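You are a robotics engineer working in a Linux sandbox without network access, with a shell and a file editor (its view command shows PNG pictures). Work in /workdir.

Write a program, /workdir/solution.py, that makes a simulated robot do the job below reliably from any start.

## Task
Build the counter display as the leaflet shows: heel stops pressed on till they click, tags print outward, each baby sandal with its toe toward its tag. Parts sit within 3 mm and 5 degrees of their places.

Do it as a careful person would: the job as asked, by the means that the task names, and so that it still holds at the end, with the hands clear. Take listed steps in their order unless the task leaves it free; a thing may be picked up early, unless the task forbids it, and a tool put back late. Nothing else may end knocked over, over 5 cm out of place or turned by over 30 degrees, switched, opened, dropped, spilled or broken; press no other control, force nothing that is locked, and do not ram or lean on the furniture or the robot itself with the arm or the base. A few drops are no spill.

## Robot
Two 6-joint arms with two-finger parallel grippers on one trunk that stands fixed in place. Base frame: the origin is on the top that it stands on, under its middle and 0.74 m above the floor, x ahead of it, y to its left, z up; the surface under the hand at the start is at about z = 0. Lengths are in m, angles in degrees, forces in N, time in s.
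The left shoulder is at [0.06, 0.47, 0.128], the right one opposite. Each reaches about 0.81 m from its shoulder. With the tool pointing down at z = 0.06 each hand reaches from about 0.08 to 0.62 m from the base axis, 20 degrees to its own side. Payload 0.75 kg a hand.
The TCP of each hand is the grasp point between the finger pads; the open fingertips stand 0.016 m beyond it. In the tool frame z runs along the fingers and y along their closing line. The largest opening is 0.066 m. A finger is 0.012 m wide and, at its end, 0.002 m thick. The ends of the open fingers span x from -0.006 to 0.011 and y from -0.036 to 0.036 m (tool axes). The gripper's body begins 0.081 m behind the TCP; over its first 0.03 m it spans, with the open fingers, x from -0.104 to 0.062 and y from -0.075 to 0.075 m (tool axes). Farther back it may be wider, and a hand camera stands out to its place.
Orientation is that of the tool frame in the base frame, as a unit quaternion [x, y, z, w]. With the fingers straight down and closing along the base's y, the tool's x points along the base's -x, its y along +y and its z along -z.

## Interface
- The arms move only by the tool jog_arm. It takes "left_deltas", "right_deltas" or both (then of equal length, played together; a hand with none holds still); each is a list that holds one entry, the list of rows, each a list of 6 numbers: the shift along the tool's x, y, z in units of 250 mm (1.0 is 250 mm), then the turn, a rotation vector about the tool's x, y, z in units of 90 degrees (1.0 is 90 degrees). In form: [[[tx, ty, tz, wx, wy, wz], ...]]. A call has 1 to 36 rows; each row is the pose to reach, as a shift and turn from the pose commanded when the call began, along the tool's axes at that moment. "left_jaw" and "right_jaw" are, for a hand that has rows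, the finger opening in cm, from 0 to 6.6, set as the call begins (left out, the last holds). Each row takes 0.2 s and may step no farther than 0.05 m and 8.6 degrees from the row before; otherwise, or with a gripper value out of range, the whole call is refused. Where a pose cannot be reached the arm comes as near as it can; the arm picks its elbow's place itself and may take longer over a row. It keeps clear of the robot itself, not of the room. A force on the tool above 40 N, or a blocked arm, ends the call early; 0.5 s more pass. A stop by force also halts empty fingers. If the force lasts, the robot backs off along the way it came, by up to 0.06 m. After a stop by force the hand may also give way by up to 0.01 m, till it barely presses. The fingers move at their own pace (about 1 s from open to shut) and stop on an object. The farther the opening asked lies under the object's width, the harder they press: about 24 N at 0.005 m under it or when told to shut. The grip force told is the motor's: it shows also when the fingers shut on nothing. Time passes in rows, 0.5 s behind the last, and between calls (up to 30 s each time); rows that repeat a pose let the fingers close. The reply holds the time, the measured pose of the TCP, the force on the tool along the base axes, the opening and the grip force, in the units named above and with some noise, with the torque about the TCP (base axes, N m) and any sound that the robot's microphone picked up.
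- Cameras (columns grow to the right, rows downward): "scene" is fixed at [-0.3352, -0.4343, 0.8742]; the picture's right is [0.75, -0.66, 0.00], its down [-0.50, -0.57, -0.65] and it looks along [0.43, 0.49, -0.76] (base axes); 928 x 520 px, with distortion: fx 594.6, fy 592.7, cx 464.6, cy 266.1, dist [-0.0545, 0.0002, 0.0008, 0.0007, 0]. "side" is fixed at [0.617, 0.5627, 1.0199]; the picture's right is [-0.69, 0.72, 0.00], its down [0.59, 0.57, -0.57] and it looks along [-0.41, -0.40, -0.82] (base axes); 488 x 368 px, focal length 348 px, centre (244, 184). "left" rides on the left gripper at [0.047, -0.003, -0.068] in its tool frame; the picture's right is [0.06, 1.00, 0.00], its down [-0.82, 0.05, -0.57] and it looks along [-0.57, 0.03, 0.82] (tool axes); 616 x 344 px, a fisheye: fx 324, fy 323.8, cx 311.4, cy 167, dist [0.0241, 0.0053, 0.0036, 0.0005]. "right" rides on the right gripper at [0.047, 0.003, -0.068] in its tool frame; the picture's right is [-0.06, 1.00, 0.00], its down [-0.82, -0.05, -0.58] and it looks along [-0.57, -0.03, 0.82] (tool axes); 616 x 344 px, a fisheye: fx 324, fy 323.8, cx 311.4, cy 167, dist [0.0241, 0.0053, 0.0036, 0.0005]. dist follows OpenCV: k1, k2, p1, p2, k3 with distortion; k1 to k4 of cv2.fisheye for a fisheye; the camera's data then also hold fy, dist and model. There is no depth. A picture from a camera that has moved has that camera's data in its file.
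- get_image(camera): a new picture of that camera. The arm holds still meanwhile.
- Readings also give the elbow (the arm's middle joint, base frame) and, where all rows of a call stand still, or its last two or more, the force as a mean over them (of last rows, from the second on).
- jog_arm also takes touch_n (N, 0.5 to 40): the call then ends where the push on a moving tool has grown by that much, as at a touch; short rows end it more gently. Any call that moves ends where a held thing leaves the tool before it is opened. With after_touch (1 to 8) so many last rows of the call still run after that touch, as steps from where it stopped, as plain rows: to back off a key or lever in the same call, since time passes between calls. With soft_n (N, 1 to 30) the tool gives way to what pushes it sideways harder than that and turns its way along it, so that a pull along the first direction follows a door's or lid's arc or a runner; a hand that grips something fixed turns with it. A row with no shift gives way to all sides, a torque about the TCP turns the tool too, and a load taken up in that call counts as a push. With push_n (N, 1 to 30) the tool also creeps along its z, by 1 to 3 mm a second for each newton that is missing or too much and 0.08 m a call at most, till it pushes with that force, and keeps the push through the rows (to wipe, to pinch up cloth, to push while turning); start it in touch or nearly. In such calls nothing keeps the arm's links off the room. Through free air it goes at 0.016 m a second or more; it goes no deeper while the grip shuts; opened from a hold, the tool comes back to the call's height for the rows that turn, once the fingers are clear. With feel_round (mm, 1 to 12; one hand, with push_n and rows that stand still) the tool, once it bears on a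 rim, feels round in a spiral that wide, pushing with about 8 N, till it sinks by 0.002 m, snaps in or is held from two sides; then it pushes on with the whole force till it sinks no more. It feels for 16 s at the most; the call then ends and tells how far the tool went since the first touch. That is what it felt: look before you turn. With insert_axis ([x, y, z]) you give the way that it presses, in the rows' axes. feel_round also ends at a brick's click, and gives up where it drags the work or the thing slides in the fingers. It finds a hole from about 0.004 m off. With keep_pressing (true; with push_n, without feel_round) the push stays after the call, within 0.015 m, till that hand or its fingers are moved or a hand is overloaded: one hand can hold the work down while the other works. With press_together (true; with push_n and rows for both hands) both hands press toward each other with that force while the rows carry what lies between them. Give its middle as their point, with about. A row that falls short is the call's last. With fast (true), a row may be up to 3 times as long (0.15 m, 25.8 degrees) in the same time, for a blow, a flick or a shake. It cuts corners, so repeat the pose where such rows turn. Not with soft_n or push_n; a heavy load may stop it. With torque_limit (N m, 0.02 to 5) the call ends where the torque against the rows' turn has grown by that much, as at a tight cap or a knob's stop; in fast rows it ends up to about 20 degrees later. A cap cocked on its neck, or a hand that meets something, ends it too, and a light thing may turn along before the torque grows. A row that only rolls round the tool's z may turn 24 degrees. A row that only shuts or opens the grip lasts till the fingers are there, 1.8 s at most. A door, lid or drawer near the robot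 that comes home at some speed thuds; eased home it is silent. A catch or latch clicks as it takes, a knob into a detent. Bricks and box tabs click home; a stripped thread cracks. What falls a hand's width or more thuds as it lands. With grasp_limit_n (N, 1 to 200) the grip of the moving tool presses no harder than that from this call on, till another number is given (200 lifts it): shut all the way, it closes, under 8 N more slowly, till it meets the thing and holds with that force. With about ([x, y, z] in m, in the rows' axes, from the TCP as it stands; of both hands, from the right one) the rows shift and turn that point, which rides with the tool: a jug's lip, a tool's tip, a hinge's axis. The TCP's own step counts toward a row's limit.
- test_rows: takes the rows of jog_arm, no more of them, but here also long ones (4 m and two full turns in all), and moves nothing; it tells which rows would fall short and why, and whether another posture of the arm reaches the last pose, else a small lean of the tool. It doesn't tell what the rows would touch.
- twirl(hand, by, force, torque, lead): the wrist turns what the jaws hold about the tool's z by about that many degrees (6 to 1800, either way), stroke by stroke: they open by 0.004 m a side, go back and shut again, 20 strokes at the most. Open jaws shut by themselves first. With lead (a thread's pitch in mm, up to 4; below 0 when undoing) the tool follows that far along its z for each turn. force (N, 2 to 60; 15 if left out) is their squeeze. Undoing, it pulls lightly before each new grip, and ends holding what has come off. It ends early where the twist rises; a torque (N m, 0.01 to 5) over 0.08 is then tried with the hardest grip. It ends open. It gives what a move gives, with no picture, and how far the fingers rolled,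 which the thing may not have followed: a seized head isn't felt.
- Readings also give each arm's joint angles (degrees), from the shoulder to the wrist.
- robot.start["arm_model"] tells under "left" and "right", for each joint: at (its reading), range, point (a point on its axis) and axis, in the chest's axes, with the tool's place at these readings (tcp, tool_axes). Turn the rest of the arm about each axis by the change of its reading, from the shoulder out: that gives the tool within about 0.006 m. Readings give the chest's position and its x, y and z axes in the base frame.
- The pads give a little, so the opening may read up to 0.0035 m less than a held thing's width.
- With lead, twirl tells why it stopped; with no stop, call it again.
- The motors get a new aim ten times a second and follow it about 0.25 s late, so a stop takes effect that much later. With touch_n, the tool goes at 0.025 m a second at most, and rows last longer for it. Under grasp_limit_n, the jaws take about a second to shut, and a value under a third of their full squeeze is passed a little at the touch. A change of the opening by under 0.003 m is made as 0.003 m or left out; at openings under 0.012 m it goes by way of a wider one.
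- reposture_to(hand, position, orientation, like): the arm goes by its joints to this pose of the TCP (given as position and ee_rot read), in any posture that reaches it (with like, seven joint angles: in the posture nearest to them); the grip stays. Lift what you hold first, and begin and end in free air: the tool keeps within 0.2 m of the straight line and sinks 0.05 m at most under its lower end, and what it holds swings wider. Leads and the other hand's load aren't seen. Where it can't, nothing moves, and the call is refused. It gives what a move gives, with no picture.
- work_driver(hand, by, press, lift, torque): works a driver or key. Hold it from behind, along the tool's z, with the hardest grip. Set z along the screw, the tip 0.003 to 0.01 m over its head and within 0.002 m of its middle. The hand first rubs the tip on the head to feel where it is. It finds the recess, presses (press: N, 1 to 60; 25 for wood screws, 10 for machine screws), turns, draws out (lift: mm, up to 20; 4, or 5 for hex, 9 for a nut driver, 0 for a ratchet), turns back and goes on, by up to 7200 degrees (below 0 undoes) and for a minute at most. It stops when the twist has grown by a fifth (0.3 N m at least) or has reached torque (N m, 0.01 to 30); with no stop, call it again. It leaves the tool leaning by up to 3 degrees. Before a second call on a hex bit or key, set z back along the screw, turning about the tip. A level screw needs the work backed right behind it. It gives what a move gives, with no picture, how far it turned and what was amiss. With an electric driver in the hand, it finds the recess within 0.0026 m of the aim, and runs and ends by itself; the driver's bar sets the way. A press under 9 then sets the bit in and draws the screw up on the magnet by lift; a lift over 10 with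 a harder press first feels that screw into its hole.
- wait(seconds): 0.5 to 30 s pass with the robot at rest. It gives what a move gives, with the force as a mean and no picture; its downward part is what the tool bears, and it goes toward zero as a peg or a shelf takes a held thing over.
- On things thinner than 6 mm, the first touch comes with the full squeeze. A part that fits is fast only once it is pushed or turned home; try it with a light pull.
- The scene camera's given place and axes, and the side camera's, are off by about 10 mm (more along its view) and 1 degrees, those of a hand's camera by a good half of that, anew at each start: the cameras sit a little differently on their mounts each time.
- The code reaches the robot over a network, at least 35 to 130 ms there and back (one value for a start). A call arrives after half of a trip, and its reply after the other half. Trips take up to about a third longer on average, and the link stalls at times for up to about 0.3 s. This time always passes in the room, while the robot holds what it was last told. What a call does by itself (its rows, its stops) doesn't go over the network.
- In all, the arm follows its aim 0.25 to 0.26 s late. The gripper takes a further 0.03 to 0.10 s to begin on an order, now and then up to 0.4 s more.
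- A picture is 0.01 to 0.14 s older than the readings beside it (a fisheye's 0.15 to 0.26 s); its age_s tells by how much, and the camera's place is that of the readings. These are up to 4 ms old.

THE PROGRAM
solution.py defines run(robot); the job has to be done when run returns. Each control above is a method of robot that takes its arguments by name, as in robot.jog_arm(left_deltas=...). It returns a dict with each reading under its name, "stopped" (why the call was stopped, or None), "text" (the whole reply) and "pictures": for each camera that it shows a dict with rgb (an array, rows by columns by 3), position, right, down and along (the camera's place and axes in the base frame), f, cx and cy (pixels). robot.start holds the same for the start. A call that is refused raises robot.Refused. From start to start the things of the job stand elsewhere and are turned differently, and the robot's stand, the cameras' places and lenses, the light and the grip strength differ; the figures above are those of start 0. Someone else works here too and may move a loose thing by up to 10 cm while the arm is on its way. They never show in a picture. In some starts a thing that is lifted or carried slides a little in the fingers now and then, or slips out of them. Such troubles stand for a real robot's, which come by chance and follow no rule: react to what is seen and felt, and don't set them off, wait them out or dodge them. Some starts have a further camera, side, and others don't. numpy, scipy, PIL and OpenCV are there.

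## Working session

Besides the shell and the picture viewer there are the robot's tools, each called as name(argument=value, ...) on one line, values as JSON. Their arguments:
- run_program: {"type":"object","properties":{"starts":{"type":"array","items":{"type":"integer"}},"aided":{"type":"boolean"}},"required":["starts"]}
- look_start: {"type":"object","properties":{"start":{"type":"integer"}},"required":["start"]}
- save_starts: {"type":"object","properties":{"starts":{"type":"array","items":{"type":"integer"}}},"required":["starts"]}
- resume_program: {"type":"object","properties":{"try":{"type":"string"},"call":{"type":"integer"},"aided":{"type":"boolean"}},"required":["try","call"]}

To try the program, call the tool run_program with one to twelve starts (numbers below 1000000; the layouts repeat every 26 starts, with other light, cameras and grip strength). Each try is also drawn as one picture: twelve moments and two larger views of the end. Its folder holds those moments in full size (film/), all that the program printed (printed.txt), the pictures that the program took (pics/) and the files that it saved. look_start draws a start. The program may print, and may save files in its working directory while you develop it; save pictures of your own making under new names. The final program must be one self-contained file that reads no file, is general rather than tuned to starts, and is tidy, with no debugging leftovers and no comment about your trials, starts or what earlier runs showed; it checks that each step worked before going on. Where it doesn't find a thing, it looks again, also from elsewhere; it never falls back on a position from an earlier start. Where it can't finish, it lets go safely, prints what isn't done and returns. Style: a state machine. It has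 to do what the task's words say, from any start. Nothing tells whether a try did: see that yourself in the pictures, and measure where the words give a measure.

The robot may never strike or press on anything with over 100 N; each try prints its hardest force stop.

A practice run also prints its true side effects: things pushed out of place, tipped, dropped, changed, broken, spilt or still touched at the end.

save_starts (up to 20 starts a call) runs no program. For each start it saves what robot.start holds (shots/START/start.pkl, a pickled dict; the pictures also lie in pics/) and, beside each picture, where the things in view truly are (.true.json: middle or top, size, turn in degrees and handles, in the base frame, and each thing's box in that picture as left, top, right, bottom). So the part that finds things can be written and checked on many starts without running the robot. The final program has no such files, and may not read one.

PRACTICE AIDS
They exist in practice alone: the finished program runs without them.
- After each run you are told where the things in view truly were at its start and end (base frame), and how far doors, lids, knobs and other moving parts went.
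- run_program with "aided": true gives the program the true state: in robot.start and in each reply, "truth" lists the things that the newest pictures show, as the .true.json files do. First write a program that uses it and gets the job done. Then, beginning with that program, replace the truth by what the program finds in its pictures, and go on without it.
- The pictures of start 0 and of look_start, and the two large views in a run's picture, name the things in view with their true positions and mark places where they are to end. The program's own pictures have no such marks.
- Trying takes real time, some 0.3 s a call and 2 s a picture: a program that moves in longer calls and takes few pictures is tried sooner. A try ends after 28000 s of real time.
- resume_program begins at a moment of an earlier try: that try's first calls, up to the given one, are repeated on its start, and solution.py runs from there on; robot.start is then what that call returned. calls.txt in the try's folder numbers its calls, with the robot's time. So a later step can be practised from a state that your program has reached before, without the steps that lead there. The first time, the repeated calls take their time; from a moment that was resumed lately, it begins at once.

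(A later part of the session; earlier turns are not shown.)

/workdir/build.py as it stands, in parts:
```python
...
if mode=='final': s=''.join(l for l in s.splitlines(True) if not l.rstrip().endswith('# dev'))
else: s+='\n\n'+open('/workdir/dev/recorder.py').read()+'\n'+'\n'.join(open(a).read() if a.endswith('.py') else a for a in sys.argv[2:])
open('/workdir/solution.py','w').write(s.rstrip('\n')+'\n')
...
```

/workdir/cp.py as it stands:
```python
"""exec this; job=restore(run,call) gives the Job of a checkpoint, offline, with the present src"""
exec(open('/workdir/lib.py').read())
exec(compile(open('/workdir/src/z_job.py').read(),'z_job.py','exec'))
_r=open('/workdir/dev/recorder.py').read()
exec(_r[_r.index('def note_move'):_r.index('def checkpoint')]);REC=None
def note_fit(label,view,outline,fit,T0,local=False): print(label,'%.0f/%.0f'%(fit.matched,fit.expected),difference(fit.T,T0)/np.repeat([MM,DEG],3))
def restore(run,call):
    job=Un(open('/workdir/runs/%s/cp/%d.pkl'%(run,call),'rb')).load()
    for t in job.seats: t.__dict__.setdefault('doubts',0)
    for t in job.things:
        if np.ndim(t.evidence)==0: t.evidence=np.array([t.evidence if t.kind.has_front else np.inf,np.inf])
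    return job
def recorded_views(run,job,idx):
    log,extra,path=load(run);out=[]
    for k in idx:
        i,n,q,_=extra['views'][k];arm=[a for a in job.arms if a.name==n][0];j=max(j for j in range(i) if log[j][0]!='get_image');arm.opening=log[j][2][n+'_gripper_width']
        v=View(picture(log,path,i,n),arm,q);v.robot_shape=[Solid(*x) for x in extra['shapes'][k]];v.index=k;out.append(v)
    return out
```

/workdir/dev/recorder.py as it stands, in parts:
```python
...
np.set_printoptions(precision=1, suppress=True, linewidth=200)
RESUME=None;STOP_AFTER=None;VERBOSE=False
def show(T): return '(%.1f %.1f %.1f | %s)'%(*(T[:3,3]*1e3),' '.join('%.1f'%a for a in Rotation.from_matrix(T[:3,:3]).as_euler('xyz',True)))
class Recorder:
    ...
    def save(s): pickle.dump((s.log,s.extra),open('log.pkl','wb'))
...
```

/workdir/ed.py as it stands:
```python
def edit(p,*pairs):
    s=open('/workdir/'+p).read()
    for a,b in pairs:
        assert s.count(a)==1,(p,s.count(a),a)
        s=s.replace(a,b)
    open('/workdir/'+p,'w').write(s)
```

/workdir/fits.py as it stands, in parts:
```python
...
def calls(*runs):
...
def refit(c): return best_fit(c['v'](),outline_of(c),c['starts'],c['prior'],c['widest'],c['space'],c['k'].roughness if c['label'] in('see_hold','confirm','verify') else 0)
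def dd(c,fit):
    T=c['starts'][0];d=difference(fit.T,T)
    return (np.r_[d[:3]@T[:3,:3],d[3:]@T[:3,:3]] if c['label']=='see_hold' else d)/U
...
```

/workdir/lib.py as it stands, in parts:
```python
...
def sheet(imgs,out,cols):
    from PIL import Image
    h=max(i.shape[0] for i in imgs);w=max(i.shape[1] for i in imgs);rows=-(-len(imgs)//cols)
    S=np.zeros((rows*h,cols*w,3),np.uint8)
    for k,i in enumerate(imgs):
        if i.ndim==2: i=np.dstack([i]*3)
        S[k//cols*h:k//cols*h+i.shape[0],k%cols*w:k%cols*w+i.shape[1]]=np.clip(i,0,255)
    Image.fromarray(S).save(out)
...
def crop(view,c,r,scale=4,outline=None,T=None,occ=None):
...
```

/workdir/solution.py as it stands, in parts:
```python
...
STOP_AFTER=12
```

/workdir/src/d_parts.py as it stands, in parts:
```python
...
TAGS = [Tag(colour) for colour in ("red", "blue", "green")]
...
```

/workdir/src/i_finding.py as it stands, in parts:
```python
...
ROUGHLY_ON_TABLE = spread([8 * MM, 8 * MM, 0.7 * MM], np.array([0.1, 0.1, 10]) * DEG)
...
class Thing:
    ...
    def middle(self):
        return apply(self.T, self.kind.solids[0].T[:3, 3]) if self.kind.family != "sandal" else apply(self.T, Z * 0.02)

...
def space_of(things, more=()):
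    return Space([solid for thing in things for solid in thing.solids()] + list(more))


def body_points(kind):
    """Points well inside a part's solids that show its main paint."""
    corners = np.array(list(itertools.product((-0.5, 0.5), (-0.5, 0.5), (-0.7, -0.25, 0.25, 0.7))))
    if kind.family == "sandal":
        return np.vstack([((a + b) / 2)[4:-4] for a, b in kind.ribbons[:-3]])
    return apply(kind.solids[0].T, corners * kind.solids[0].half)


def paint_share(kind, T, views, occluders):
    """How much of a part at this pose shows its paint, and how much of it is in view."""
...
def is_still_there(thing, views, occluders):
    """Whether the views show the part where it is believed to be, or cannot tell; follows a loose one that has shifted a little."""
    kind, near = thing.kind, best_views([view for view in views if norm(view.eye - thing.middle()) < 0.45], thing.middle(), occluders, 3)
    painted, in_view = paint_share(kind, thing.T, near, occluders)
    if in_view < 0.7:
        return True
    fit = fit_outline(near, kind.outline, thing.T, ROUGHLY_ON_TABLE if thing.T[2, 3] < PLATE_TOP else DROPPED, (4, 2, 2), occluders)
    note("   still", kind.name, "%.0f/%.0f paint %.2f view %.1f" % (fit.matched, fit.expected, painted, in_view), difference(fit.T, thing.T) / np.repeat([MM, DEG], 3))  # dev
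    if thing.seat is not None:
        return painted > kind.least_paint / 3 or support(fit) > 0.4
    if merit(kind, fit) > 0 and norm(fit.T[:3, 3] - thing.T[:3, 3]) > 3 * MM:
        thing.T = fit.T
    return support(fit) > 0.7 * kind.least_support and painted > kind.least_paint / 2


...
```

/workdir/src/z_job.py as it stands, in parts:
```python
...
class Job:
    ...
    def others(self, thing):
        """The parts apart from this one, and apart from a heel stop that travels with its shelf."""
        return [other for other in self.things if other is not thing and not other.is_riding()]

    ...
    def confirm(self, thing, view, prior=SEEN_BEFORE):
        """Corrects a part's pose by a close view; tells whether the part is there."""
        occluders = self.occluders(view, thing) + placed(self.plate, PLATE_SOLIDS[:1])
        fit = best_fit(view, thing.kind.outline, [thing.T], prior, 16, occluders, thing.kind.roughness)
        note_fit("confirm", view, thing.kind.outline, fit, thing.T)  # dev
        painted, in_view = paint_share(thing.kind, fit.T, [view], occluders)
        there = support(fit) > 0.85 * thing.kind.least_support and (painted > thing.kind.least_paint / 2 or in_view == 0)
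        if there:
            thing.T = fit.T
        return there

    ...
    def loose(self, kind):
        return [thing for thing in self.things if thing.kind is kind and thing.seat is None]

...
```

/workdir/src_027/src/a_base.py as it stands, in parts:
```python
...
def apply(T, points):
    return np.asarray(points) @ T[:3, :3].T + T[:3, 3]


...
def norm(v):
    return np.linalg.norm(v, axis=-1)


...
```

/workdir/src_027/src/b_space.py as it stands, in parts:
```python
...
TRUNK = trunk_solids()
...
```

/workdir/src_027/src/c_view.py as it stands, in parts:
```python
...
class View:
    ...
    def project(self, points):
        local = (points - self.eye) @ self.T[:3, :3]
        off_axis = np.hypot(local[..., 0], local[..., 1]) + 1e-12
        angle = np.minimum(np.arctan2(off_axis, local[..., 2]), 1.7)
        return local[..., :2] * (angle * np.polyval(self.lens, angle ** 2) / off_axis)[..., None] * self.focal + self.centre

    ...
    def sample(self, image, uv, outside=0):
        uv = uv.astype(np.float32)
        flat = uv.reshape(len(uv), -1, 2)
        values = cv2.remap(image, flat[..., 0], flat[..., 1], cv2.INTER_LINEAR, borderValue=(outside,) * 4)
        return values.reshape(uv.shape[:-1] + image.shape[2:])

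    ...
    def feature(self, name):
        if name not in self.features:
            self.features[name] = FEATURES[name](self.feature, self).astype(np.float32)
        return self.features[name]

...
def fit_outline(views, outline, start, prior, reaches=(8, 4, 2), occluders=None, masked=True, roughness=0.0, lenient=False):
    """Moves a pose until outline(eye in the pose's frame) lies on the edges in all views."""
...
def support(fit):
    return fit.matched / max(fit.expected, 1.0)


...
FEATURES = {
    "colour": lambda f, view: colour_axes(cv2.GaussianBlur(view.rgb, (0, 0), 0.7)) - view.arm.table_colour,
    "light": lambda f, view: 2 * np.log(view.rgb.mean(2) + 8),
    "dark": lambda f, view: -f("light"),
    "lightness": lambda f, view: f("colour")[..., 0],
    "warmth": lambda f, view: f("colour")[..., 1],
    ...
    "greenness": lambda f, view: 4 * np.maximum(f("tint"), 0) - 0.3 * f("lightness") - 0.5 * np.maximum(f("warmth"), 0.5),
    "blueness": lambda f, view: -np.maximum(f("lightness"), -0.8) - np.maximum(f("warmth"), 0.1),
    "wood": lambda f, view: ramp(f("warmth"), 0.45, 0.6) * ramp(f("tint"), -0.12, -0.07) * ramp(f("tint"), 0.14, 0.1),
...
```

View /workdir/runs/028_start116/film.png

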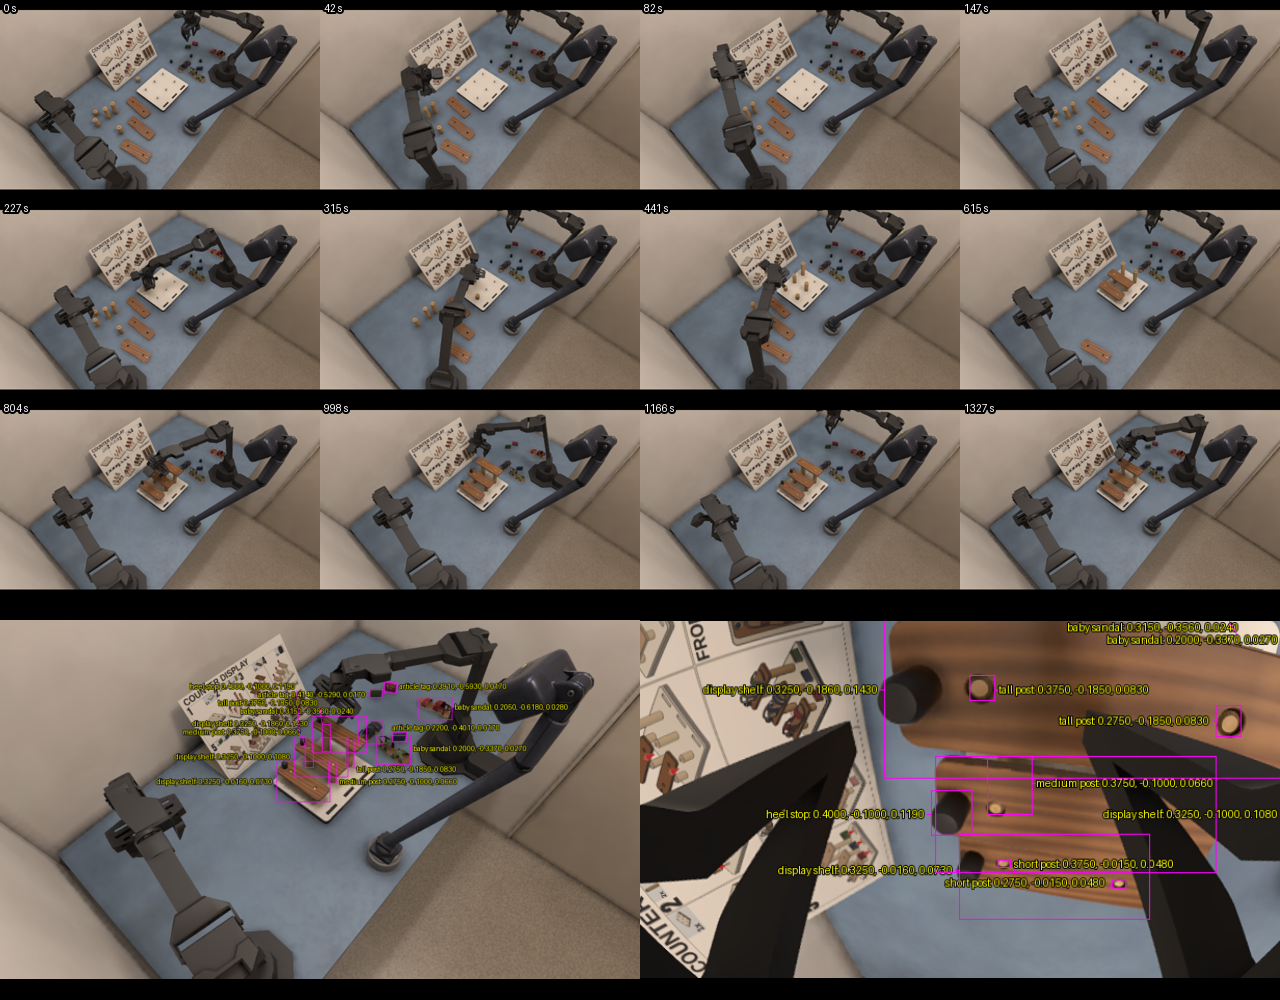

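```bash
cd /workdir && grep "still blue tag" runs/028_start116/notes.txt | cut -c1-150; grep "stock\|blue tag" runs/027_start116/notes.txt | grep -v MOVE | cut -c1-170 | head -12; cat lib.py | head -40; cat > t60.py <<'EOF'
exec(open('cp.py').read())
np.set_printoptions(precision=2,suppress=True,linewidth=200)
job=restore('028_start116',650)
vs=recorded_views('028_start116',job,range(0,35))
th=job.loose(TAGS[1])[0];occ=space_of(job.others(th),TRUNK);ims=[]
for v in vs:
    p,n=paint_share(th.kind,th.T,[v],occ)
    if n>.5:
        f=fit_outline([v],th.kind.outline,th.T,ROUGHLY_ON_TABLE,(4,2,2),occ)
        uv=v.project(apply(th.T,body_points(th.kind)))
        print(v.index,v.arm.name,'d %.2f paint %.2f %.0f/%.0f'%(norm(v.eye-th.middle()),p,f.matched,f.expected),np.median(v.sample(v.feature('colour'),uv),0))
        c=v.project(th.middle()[None])[0].astype(int);im=cv2.getRectSubPix(v.rgb,(60,60),tuple(map(float,c)));im=cv2.resize(im,None,fx=3,fy=3).astype(np.uint8);cv2.putText(im,str(v.index),(3,15),0,.5,(255,255,255),1);ims.append(im)
sheet(ims,'v/a.png',8)
EOF
python3 t60.py
```

```text
669 t1027    still blue tag 7/26 paint 0.82 view 1.0 [-0.2  0.5  0.  -0.   0.   1. ]
107 t181 stock missing ['blue tag'] plate (298.7 -99.6 -0.1 | 0.0 -0.0 -0.1) 34
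622 t946 found [('blue tag', '(213.5 -400.4 0.9 | -0.0 0.0 133.9)'), ('heel stop', '(451.4 -181.8 1.4 | 0.0 -0.0 3.0)')]
730 t1084    still blue tag 38/89 paint 0.65 view 3.0 [ 0.  -0.1  0.1 -0.   0.   0.3]
793 t1169    still blue tag 33/85 paint 0.62 view 3.0 [ 0.  -0.1  0.1  0.   0.   0.4]
793 t1169 gone blue tag (213.5 -400.4 0.9 | -0.0 0.0 133.9)
import glob,pickle,json,sys,time
for _f in sorted(glob.glob('/workdir/src/[a-y]_*.py')): exec(compile(open(_f).read(),_f,'exec'))
from mont import mont
def note(*a): print(*a)
np.set_printoptions(precision=2,suppress=True,linewidth=200)
class Fake:
    def __init__(s,start): s.start=start
def start(s): return pickle.load(open(f'/workdir/shots/{s}/start.pkl','rb'))
def draw(view,outline,T,img=None,col=(255,0,0),scale=2):
    if img is None: img=cv2.resize(view.rgb.astype(np.uint8),None,fx=scale,fy=scale,interpolation=cv2.INTER_CUBIC)
    for e in outline(apply(inverse(T),view.eye)):
        for u in (view.project(apply(T,e.points))+.5)*scale-.5: cv2.circle(img,tuple(int(round(x*16)) for x in u),16,col,-1,cv2.LINE_AA,4)
    return img
def sheet(imgs,out,cols):
    from PIL import Image
    h=max(i.shape[0] for i in imgs);w=max(i.shape[1] for i in imgs);rows=-(-len(imgs)//cols)
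    S=np.zeros((rows*h,cols*w,3),np.uint8)
    for k,i in enumerate(imgs):
        if i.ndim==2: i=np.dstack([i]*3)
        S[k//cols*h:k//cols*h+i.shape[0],k%cols*w:k%cols*w+i.shape[1]]=np.clip(i,0,255)
    Image.fromarray(S).save(out)
def view_of(arm,picture):
    U,_,V=np.linalg.svd(np.c_[picture["right"],picture["down"],picture["along"]])
    return View(picture,arm,arm.chain.solve(pose(picture["position"],U@V)@inverse(arm.nominal_mount)))
def show(T): return '(%.1f %.1f %.1f | %s)'%(*(T[:3,3]*1e3),' '.join('%.2f'%a for a in Rotation.from_matrix(T[:3,:3]).as_euler('xyz',True)))
def truth(s): return json.load(open(f'/workdir/shots/{s%26}/pics/000_scene.true.json'))['things']
from PIL import Image
import os
def load(run):
    run=run if run.startswith('runs') else 'runs/'+run
    log,extra=pickle.load(open(run+'/log.pkl','rb'))
    if 'left' not in log[0][2]['pictures']:
        log[0][2]['pictures']=load(sorted(glob.glob('runs/*_'+run.split('_')[-1]))[0])[0][0][2]['pictures'];return log,extra,run
    for n in('left','right'):
        if n in log[0][2]['pictures'] and os.path.exists(f'{run}/pics/000_{n}.png'): log[0][2]['pictures'][n]['rgb']=np.array(Image.open(f'{run}/pics/000_{n}.png').convert('RGB'))
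    return log,extra,run
def picture(log,run,i,name):
    p=dict(log[i][2]['pictures'][name]);fs=sorted((f for f in glob.glob(run+'/pics/*.png') if '/000_' not in f),key=lambda f:int(os.path.basename(f).split('_')[0]));k=sum(l[0]=='get_image' for l in log[:i]);k+=len(fs)-sum(l[0]=='get_image' for l in log);assert name in fs[k];p['rgb']=np.array(Image.open(fs[k]).convert('RGB'));return p
def survey(run):
    log,extra,run=load(run);arms={n:Arm(Fake(log[0][2]),n) for n in('left','right')}
0 right d 0.34 paint 0.22 0/26 [-0.09  0.08 -0.04]
1 right d 0.34 paint 0.79 4/26 [-0.26  0.03 -0.05]
2 right d 0.35 paint 1.00 34/35 [-0.6  -0.03 -0.05]
4 right d 0.40 paint 0.83 39/42 [-0.61 -0.01 -0.04]
12 right d 0.34 paint 0.82 7/26 [-0.23  0.02 -0.05]
14 right d 0.34 paint 0.07 0/26 [ 0.01  0.08 -0.04]
16 right d 0.35 paint 1.00 33/35 [-0.61 -0.05 -0.04]
23 right d 0.28 paint 0.70 7/26 [-0.24  0.04 -0.05]
```

View /workdir/v/a.png

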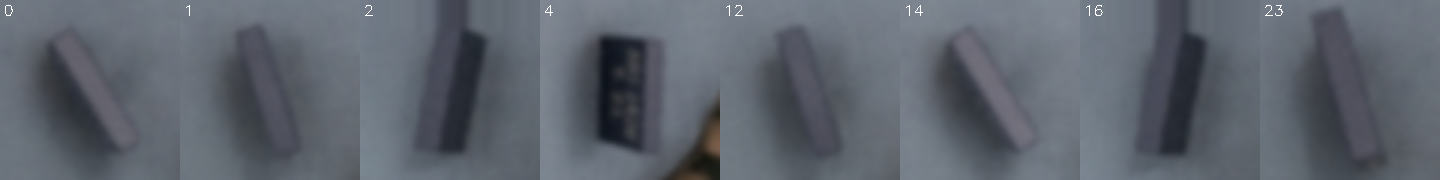

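```bash
cd /workdir && cat > t61.py <<'EOF'
exec(open('fits.py').read())
np.set_printoptions(precision=2)
al=[c for c in calls('025*','026*','027*') if c['kind'].startswith('blue') and c['label'] in('confirm','verify','see_hold')]
old=FEATURES['blueness']
def mk(a,b,c0): return lambda f,view: np.clip(-f('lightness')-a,c0,0.8-a)+b*np.clip(-f('tint'),0,0.06)-np.maximum(f('warmth'),0.1)
vs=None
exec(open('cp.py').read().split('\n',2)[2])
job=restore('028_start116',650);vs=recorded_views('028_start116',job,[0,1,2,4,12,14,16,23]);th=job.loose(TAGS[1])[0]
for name,F in (('old',old),('a.25 b8',mk(.25,8,0)),('a.25 b6',mk(.25,6,0)),('a0 b8',mk(0,8,-9)),('a.25 b10',mk(.25,10,0)),('half',lambda f,v:.5*old(f,v)+.5*mk(.25,12,0)(f,v))):
    FEATURES['blueness']=F;R={}
    for c in al:
        v=c['v']();v.features.pop('blueness',None);f=refit(c);R.setdefault((c['k'].family,c['label']),[]).append([support(f),norm((dd(c,f)-dd(c,c['fit']))[:3])])
    s=[]
    for v in vs: v.features.pop('blueness',None);s.append(support(fit_outline([v],th.kind.outline,th.T,ROUGHLY_ON_TABLE,(4,2,2))))
    print(name,np.array(s))
    print('    ',' | '.join('%s %s %.2f min %.2f d %.2f/%.1f'%(k[0][:3],k[1][-4:],np.mean(r,0)[0],np.min(r,0)[0],np.mean(r,0)[1],np.max(r,0)[1]) for k,r in R.items()))
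EOF
sed -i 's/^def note_fit/def note_fit/' cp.py; python3 t61.py 2>&1 | tail -14
```

```text
old [ 0.00  0.15  0.97  0.93  0.27  0.00  0.94  0.27]
     tag firm 0.93 min 0.58 d 0.17/0.5 | tag hold 0.93 min 0.44 d 0.56/3.9 | tag rify 0.97 min 0.90 d 0.37/1.3 | san firm 0.65 min 0.54 d 0.00/0.0 | san hold 0.66 min 0.18 d 0.00/0.0 | san rify 0.58 min 0.51 d 0.00/0.0
a.25 b8 [ 0.42  0.62  1.00  1.00  0.62  0.46  1.00  0.58]
     tag firm 0.98 min 0.92 d 0.33/2.6 | tag hold 0.98 min 0.89 d 0.81/4.3 | tag rify 0.97 min 0.90 d 0.37/1.3 | san firm 0.67 min 0.58 d 0.16/0.4 | san hold 0.70 min 0.20 d 0.30/1.8 | san rify 0.61 min 0.54 d 0.17/0.5
a.25 b6 [ 0.12  0.58  1.00  1.00  0.46  0.15  1.00  0.58]
     tag firm 0.98 min 0.88 d 0.34/2.6 | tag hold 0.97 min 0.89 d 0.79/4.3 | tag rify 0.97 min 0.90 d 0.37/1.3 | san firm 0.67 min 0.54 d 0.21/0.6 | san hold 0.69 min 0.17 d 0.35/6.2 | san rify 0.60 min 0.53 d 0.22/0.9
a0 b8 [ 0.58  0.62  1.00  1.00  0.62  0.58  1.00  0.54]
     tag firm 0.98 min 0.92 d 0.33/2.6 | tag hold 0.98 min 0.89 d 0.81/4.3 | tag rify 0.97 min 0.90 d 0.37/1.3 | san firm 0.67 min 0.58 d 0.16/0.4 | san hold 0.70 min 0.20 d 0.37/6.1 | san rify 0.61 min 0.54 d 0.19/0.5
a.25 b10 [ 0.46  0.65  1.00  1.00  0.73  0.54  1.00  0.58]
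     tag firm 0.98 min 0.81 d 0.33/2.6 | tag hold 0.99 min 0.89 d 0.81/4.3 | tag rify 0.97 min 0.90 d 0.37/1.3 | san firm 0.67 min 0.58 d 0.22/0.7 | san hold 0.70 min 0.22 d 0.29/1.1 | san rify 0.61 min 0.55 d 0.17/0.6
half [ 0.54  0.62  1.00  1.00  0.62  0.42  1.00  0.58]
     tag firm 0.98 min 0.88 d 0.34/2.6 | tag hold 0.97 min 0.89 d 0.79/4.3 | tag rify 0.97 min 0.90 d 0.37/1.3 | san firm 0.67 min 0.54 d 0.19/0.5 | san hold 0.69 min 0.18 d 0.33/6.4 | san rify 0.60 min 0.53 d 0.20/0.9
```

```bash
cd /workdir && python3 - <<'EOF'
from ed import edit
edit('src/c_view.py',
('''"blueness": lambda f, view: -np.maximum(f("lightness"), -0.8) - np.maximum(f("warmth"), 0.1),''',
 '''"blueness": lambda f, view: -np.maximum(f("lightness"), -0.8) - 8 * np.clip(f("tint"), -0.06, 0) - np.maximum(f("warmth"), 0.1),'''))
edit('src/i_finding.py',
("    return support(fit) > 0.7 * kind.least_support and painted > kind.least_paint / 2\n",
 "    return painted > 0.75 or (support(fit) > 0.7 * kind.least_support and painted > kind.least_paint / 2)\n"))
edit('src/z_job.py',
("        there = support(fit) > 0.85 * thing.kind.least_support and (painted > thing.kind.least_paint / 2 or in_view == 0)\n",
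 "        is_plain = support(fit) > 0.85 and fit.matched > 22\n        there = is_plain or (support(fit) > 0.85 * thing.kind.least_support and (painted > thing.kind.least_paint / 2 or in_view == 0))\n"))
edit('dev/recorder.py',("RESUME=None;STOP_AFTER=None;VERBOSE=False","RESUME=None;STOP_AFTER=None;VERBOSE=False\n__import__('warnings').filterwarnings('ignore','Gimbal')"))
EOF
rm -rf src_029; cp -r src src_029; python3 build.py dev
```

```text
2559 lines
```

run_program(starts=[142,119,120,121])

```text
start 142: the program ran to its end; ended at 1394 s after 816 calls; force stops 0; side effects: none; picture: runs/029_start142/film.png
truly, at the start (base frame, m): short post middle [0.49, 0.302, 0.024], turned -12.0 degrees; short post middle [0.475, -0.045, 0.024], turned -101.0 degrees; display shelf middle [0.334, 0.101, 0.009], turned -94.0 degrees; article tag middle [0.391, -0.593, 0.017], turned -160.0 degrees; baby sandal middle [0.205, -0.618, 0.028], turned 86.0 degrees; medium post middle [0.426, 0.342, 0.042], turned 9.0 degrees; medium post middle [0.29, 0.285, 0.042], turned 134.0 degrees; display shelf middle [0.223, 0.191, 0.009], turned -90.0 degrees; article tag middle [0.22, -0.401, 0.017], turned 44.0 degrees; baby sandal middle [0.315, -0.355, 0.024], turned 1.0 degrees; tall post middle [0.409, 0.217, 0.059], turned -112.0 degrees; tall post middle [0.416, 0.265, 0.059], turned -112.0 degrees; display shelf middle [0.152, 0.309, 0.009], turned 99.0 degrees; article tag middle [0.414, -0.529, 0.017], turned 43.0 degrees; baby sandal middle [0.2, -0.337, 0.027], turned -92.0 degrees; heel stop middle [0.417, -0.329, 0.011], turned -108.0 degrees
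truly, at the end (base frame, m): short post middle [0.275, -0.015, 0.048], turned -141.0 degrees; short post middle [0.375, -0.015, 0.048], turned -87.0 degrees; display shelf middle [0.325, -0.015, 0.073], turned -90.0 degrees; article tag middle [0.208, -0.014, 0.033], turned -89.0 degrees; baby sandal middle [0.318, -0.016, 0.101], turned -90.0 degrees; medium post middle [0.275, -0.1, 0.066], turned 159.0 degrees; medium post middle [0.375, -0.1, 0.066], turned -8.0 degrees; display shelf middle [0.325, -0.101, 0.108], turned -90.0 degrees; article tag middle [0.208, -0.099, 0.033], turned -90.0 degrees; baby sandal middle [0.317, -0.1, 0.132], turned -91.0 degrees; tall post middle [0.375, -0.185, 0.083], turned 116.0 degrees; tall post middle [0.275, -0.185, 0.083], turned 100.0 degrees; display shelf middle [0.325, -0.185, 0.143], turned -90.0 degrees; article tag middle [0.208, -0.184, 0.033], turned -90.0 degrees; baby sandal middle [0.315, -0.186, 0.17], turned -90.0 degrees; heel stop middle [0.4, -0.185, 0.154], turned 148.0 degrees
Trouble: the heel stop is not where it was.
Trouble: the blue tag is not where it was.
The display is built.

start 119: the program ran to its end; ended at 1302 s after 846 calls; force stops 0; side effects: none; picture: runs/029_start119/film.png
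truly, at the start (base frame, m): short post middle [0.456, -0.106, 0.024], turned -61.0 degrees; short post middle [0.5, -0.327, 0.024], turned 79.0 degrees; display shelf middle [0.256, 0.081, 0.009], turned -90.0 degrees; article tag middle [0.391, -0.517, 0.017], turned 95.0 degrees; baby sandal middle [0.315, -0.403, 0.028], turned -67.0 degrees; medium post middle [0.457, -0.02, 0.042], turned -39.0 degrees; medium post middle [0.18, 0.33, 0.042], turned -64.0 degrees; display shelf middle [0.255, 0.214, 0.009], turned -105.0 degrees; article tag middle [0.342, -0.517, 0.017], turned -52.0 degrees; baby sandal middle [0.218, -0.547, 0.024], turned -16.0 degrees; tall post middle [0.396, 0.136, 0.059], turned -96.0 degrees; tall post middle [0.515, 0.21, 0.059], turned -101.0 degrees; display shelf middle [0.387, 0.401, 0.009], turned -37.0 degrees; article tag middle [0.415, -0.395, 0.017], turned -114.0 degrees; baby sandal middle [0.395, -0.289, 0.027], turned -74.0 degrees; heel stop middle [0.458, -0.155, 0.011], turned 44.0 degrees
truly, at the end (base frame, m): short post middle [0.275, -0.015, 0.048], turned -75.0 degrees; short post middle [0.375, -0.015, 0.048], turned 131.0 degrees; display shelf middle [0.326, -0.1, 0.108], turned -90.0 degrees; article tag middle [0.208, -0.014, 0.033], turned -90.0 degrees; baby sandal middle [0.317, -0.016, 0.101], turned -90.0 degrees; medium post middle [0.375, -0.1, 0.066], turned -41.0 degrees; medium post middle [0.276, -0.1, 0.066], turned 48.0 degrees; display shelf middle [0.324, -0.014, 0.073], turned -91.0 degrees; article tag middle [0.208, -0.099, 0.033], turned -90.0 degrees; baby sandal middle [0.319, -0.1, 0.132], turned -90.0 degrees; tall post middle [0.375, -0.185, 0.083], turned -12.0 degrees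; tall post middle [0.275, -0.185, 0.083], turned -40.0 degrees; display shelf middle [0.325, -0.186, 0.143], turned -90.0 degrees; article tag middle [0.209, -0.184, 0.033], turned -90.0 degrees; baby sandal middle [0.316, -0.186, 0.17], turned -91.0 degrees; heel stop middle [0.399, -0.015, 0.084], turned 55.0 degrees
The blue sandal in the middle column sits badly and is placed again.
The display is built.

start 120: the program ran to its end; ended at 1152 s after 748 calls; force stops 0; side effects: none; picture: runs/029_start120/film.png
truly, at the start (base frame, m): short post middle [0.386, -0.163, 0.024], turned 140.0 degrees; short post middle [0.502, -0.263, 0.024], turned -174.0 degrees; display shelf middle [0.181, 0.194, 0.009], turned -93.0 degrees; article tag middle [0.511, -0.314, 0.017], turned 60.0 degrees; baby sandal middle [0.359, -0.235, 0.028], turned 97.0 degrees; medium post middle [0.47, 0.466, 0.042], turned -179.0 degrees; medium post middle [0.56, 0.325, 0.042], turned -39.0 degrees; display shelf middle [0.294, 0.289, 0.009], turned 87.0 degrees; article tag middle [0.502, -0.413, 0.017], turned -176.0 degrees; baby sandal middle [0.373, -0.36, 0.024], turned -88.0 degrees; tall post middle [0.466, 0.162, 0.059], turned -67.0 degrees; tall post middle [0.377, 0.191, 0.059], turned -77.0 degrees; display shelf middle [0.284, 0.437, 0.009], turned -37.0 degrees; article tag middle [0.232, -0.506, 0.017], turned -153.0 degrees; baby sandal middle [0.069, -0.184, 0.027], turned -171.0 degrees; heel stop middle [0.282, -0.446, 0.011], turned 10.0 degrees
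truly, at the end (base frame, m): short post middle [0.275, 0.085, 0.048], turned 141.0 degrees; short post middle [0.375, 0.085, 0.048], turned -108.0 degrees; display shelf middle [0.325, 0.085, 0.073], turned -90.0 degrees; article tag middle [0.209, 0.086, 0.033], turned -90.0 degrees; baby sandal middle [0.318, 0.085, 0.101], turned -90.0 degrees; medium post middle [0.275, 0.0, 0.066], turned 119.0 degrees; medium post middle [0.375, 0.0, 0.066], turned -74.0 degrees; display shelf middle [0.325, -0.001, 0.108], turned -90.0 degrees; article tag middle [0.209, 0.0, 0.033], turned -90.0 degrees; baby sandal middle [0.317, 0.0, 0.132], turned -89.0 degrees; tall post middle [0.275, -0.086, 0.083], turned -97.0 degrees; tall post middle [0.375, -0.085, 0.083], turned -89.0 degrees; display shelf middle [0.325, -0.086, 0.143], turned -90.0 degrees; article tag middle [0.208, -0.085, 0.033], turned -91.0 degrees; baby sandal middle [0.317, -0.085, 0.17], turned -90.0 degrees; heel stop middle [0.4, -0.086, 0.154], turned 55.0 degrees
The display is built.

start 121: the program ran to its end; ended at 1210 s after 785 calls; force stops 0; side effects: none; picture: runs/029_start121/film.png
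truly, at the start (base frame, m): short post middle [0.454, 0.192, 0.024], turned -12.0 degrees; short post middle [0.47, 0.12, 0.024], turned -84.0 degrees; display shelf middle [0.245, 0.198, 0.009], turned -95.0 degrees; article tag middle [0.392, -0.331, 0.017], turned -110.0 degrees; baby sandal middle [0.052, -0.153, 0.028], turned -109.0 degrees; medium post middle [0.612, 0.253, 0.042], turned 148.0 degrees; medium post middle [0.226, 0.383, 0.042], turned 18.0 degrees; display shelf middle [0.278, 0.285, 0.009], turned -91.0 degrees; article tag middle [0.479, -0.361, 0.017], turned 76.0 degrees; baby sandal middle [0.209, -0.346, 0.024], turned 84.0 degrees; tall post middle [0.427, 0.294, 0.059], turned -64.0 degrees; tall post middle [0.389, 0.215, 0.059], turned -83.0 degrees; display shelf middle [0.35, 0.393, 0.009], turned 110.0 degrees; article tag middle [0.281, -0.189, 0.017], turned -111.0 degrees; baby sandal middle [0.471, -0.086, 0.027], turned 180.0 degrees; heel stop middle [0.304, -0.449, 0.011], turned -80.0 degrees
truly, at the end (base frame, m): short post middle [0.275, 0.085, 0.048], turned 2.0 degrees; short post middle [0.375, 0.084, 0.048], turned -43.0 degrees; display shelf middle [0.325, 0.0, 0.108], turned -90.0 degrees; article tag middle [0.208, 0.086, 0.033], turned -90.0 degrees; baby sandal middle [0.318, 0.085, 0.101], turned -89.0 degrees; medium post middle [0.275, 0.0, 0.066], turned -130.0 degrees; medium post middle [0.375, 0.0, 0.066], turned 126.0 degrees; display shelf middle [0.325, 0.085, 0.073], turned -91.0 degrees; article tag middle [0.209, 0.001, 0.033], turned -90.0 degrees; baby sandal middle [0.317, 0.001, 0.132], turned -90.0 degrees; tall post middle [0.375, -0.085, 0.083], turned -96.0 degrees; tall post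 middle [0.275, -0.085, 0.083], turned -113.0 degrees; display shelf middle [0.325, -0.086, 0.143], turned -90.0 degrees; article tag middle [0.208, -0.085, 0.033], turned -90.0 degrees; baby sandal middle [0.317, -0.085, 0.17], turned -90.0 degrees; heel stop middle [0.4, -0.086, 0.154], turned -49.0 degrees
The display is built.
```

```bash
cd /workdir && cat tr.sh && ./tr.sh 029_start142 | cut -c1-180 | head -50; for r in runs/029*; do echo $r $(grep -c "heard: snap" $r/notes.txt) snaps; done; python3 - <<'EOF'
from PIL import Image
import glob
ims=[Image.open(f).crop((0,620,1280,980)) for f in sorted(glob.glob('/workdir/runs/029*/film.png'))]
S=Image.new('RGB',(1280,360*len(ims)))
for k,i in enumerate(ims): S.paste(i,(0,360*k))
S.save('/workdir/v/ends.png')
EOF
```

```text
#!/bin/bash
# tr.sh RUN : context of troubles and re-placements
for r in "$@"; do echo "== $r"; grep -v "miss \|down\|sink\|still" runs/$r/notes.txt | grep -B${B:-2} -A${A:-3} "TROUBLE" | cut -c1-190; done
== 029_start142
448 t767 MOVE heel stop (410.9 -328.6 0.0 | 0.0 -0.0 -0.0) -> heel stop in the middle column right tilt 0 0 open 34 cost 0.0 0.0
451 t775   confirm v85 0/29 [0. 0. 0. 0. 0. 0.]
451 t775 TROUBLE the heel stop is not where it was
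463 t793   plate v86 40/40 [ 0.4 -0.  -0.  -0.  -0.  -0.1]
463 t793 gone blue tag (213.8 -400.1 0.4 | -0.0 0.0 134.5)
463 t793   seat v86 40/40 [ 0.3  0.   0.  -0.   0.  -0. ]
--
617 t1044 MOVE blue tag (213.4 -400.1 -0.3 | -0.0 0.1 134.2) -> blue tag in the middle column right tilt 30 30 open 58 cost 2.3 0.6
620 t1054   confirm v116 18/26 [ 1.  -0.4  0.4  0.   0.  -0. ]
620 t1054 TROUBLE the blue tag is not where it was
639 t1084   plate v118 49/49 [ 0.9 -1.   0.3 -0.  -0.  -0.3]
639 t1084   seat v118 49/49 [ 0.7 -0.9  0.3  0.   0.  -0.2]
639 t1084   verify shelf v118 6/6 [-0.   0.6  0.7  0.  -0.2  0.4]
runs/029_start119 3 snaps
runs/029_start120 3 snaps
runs/029_start121 3 snaps
runs/029_start142 3 snaps
```

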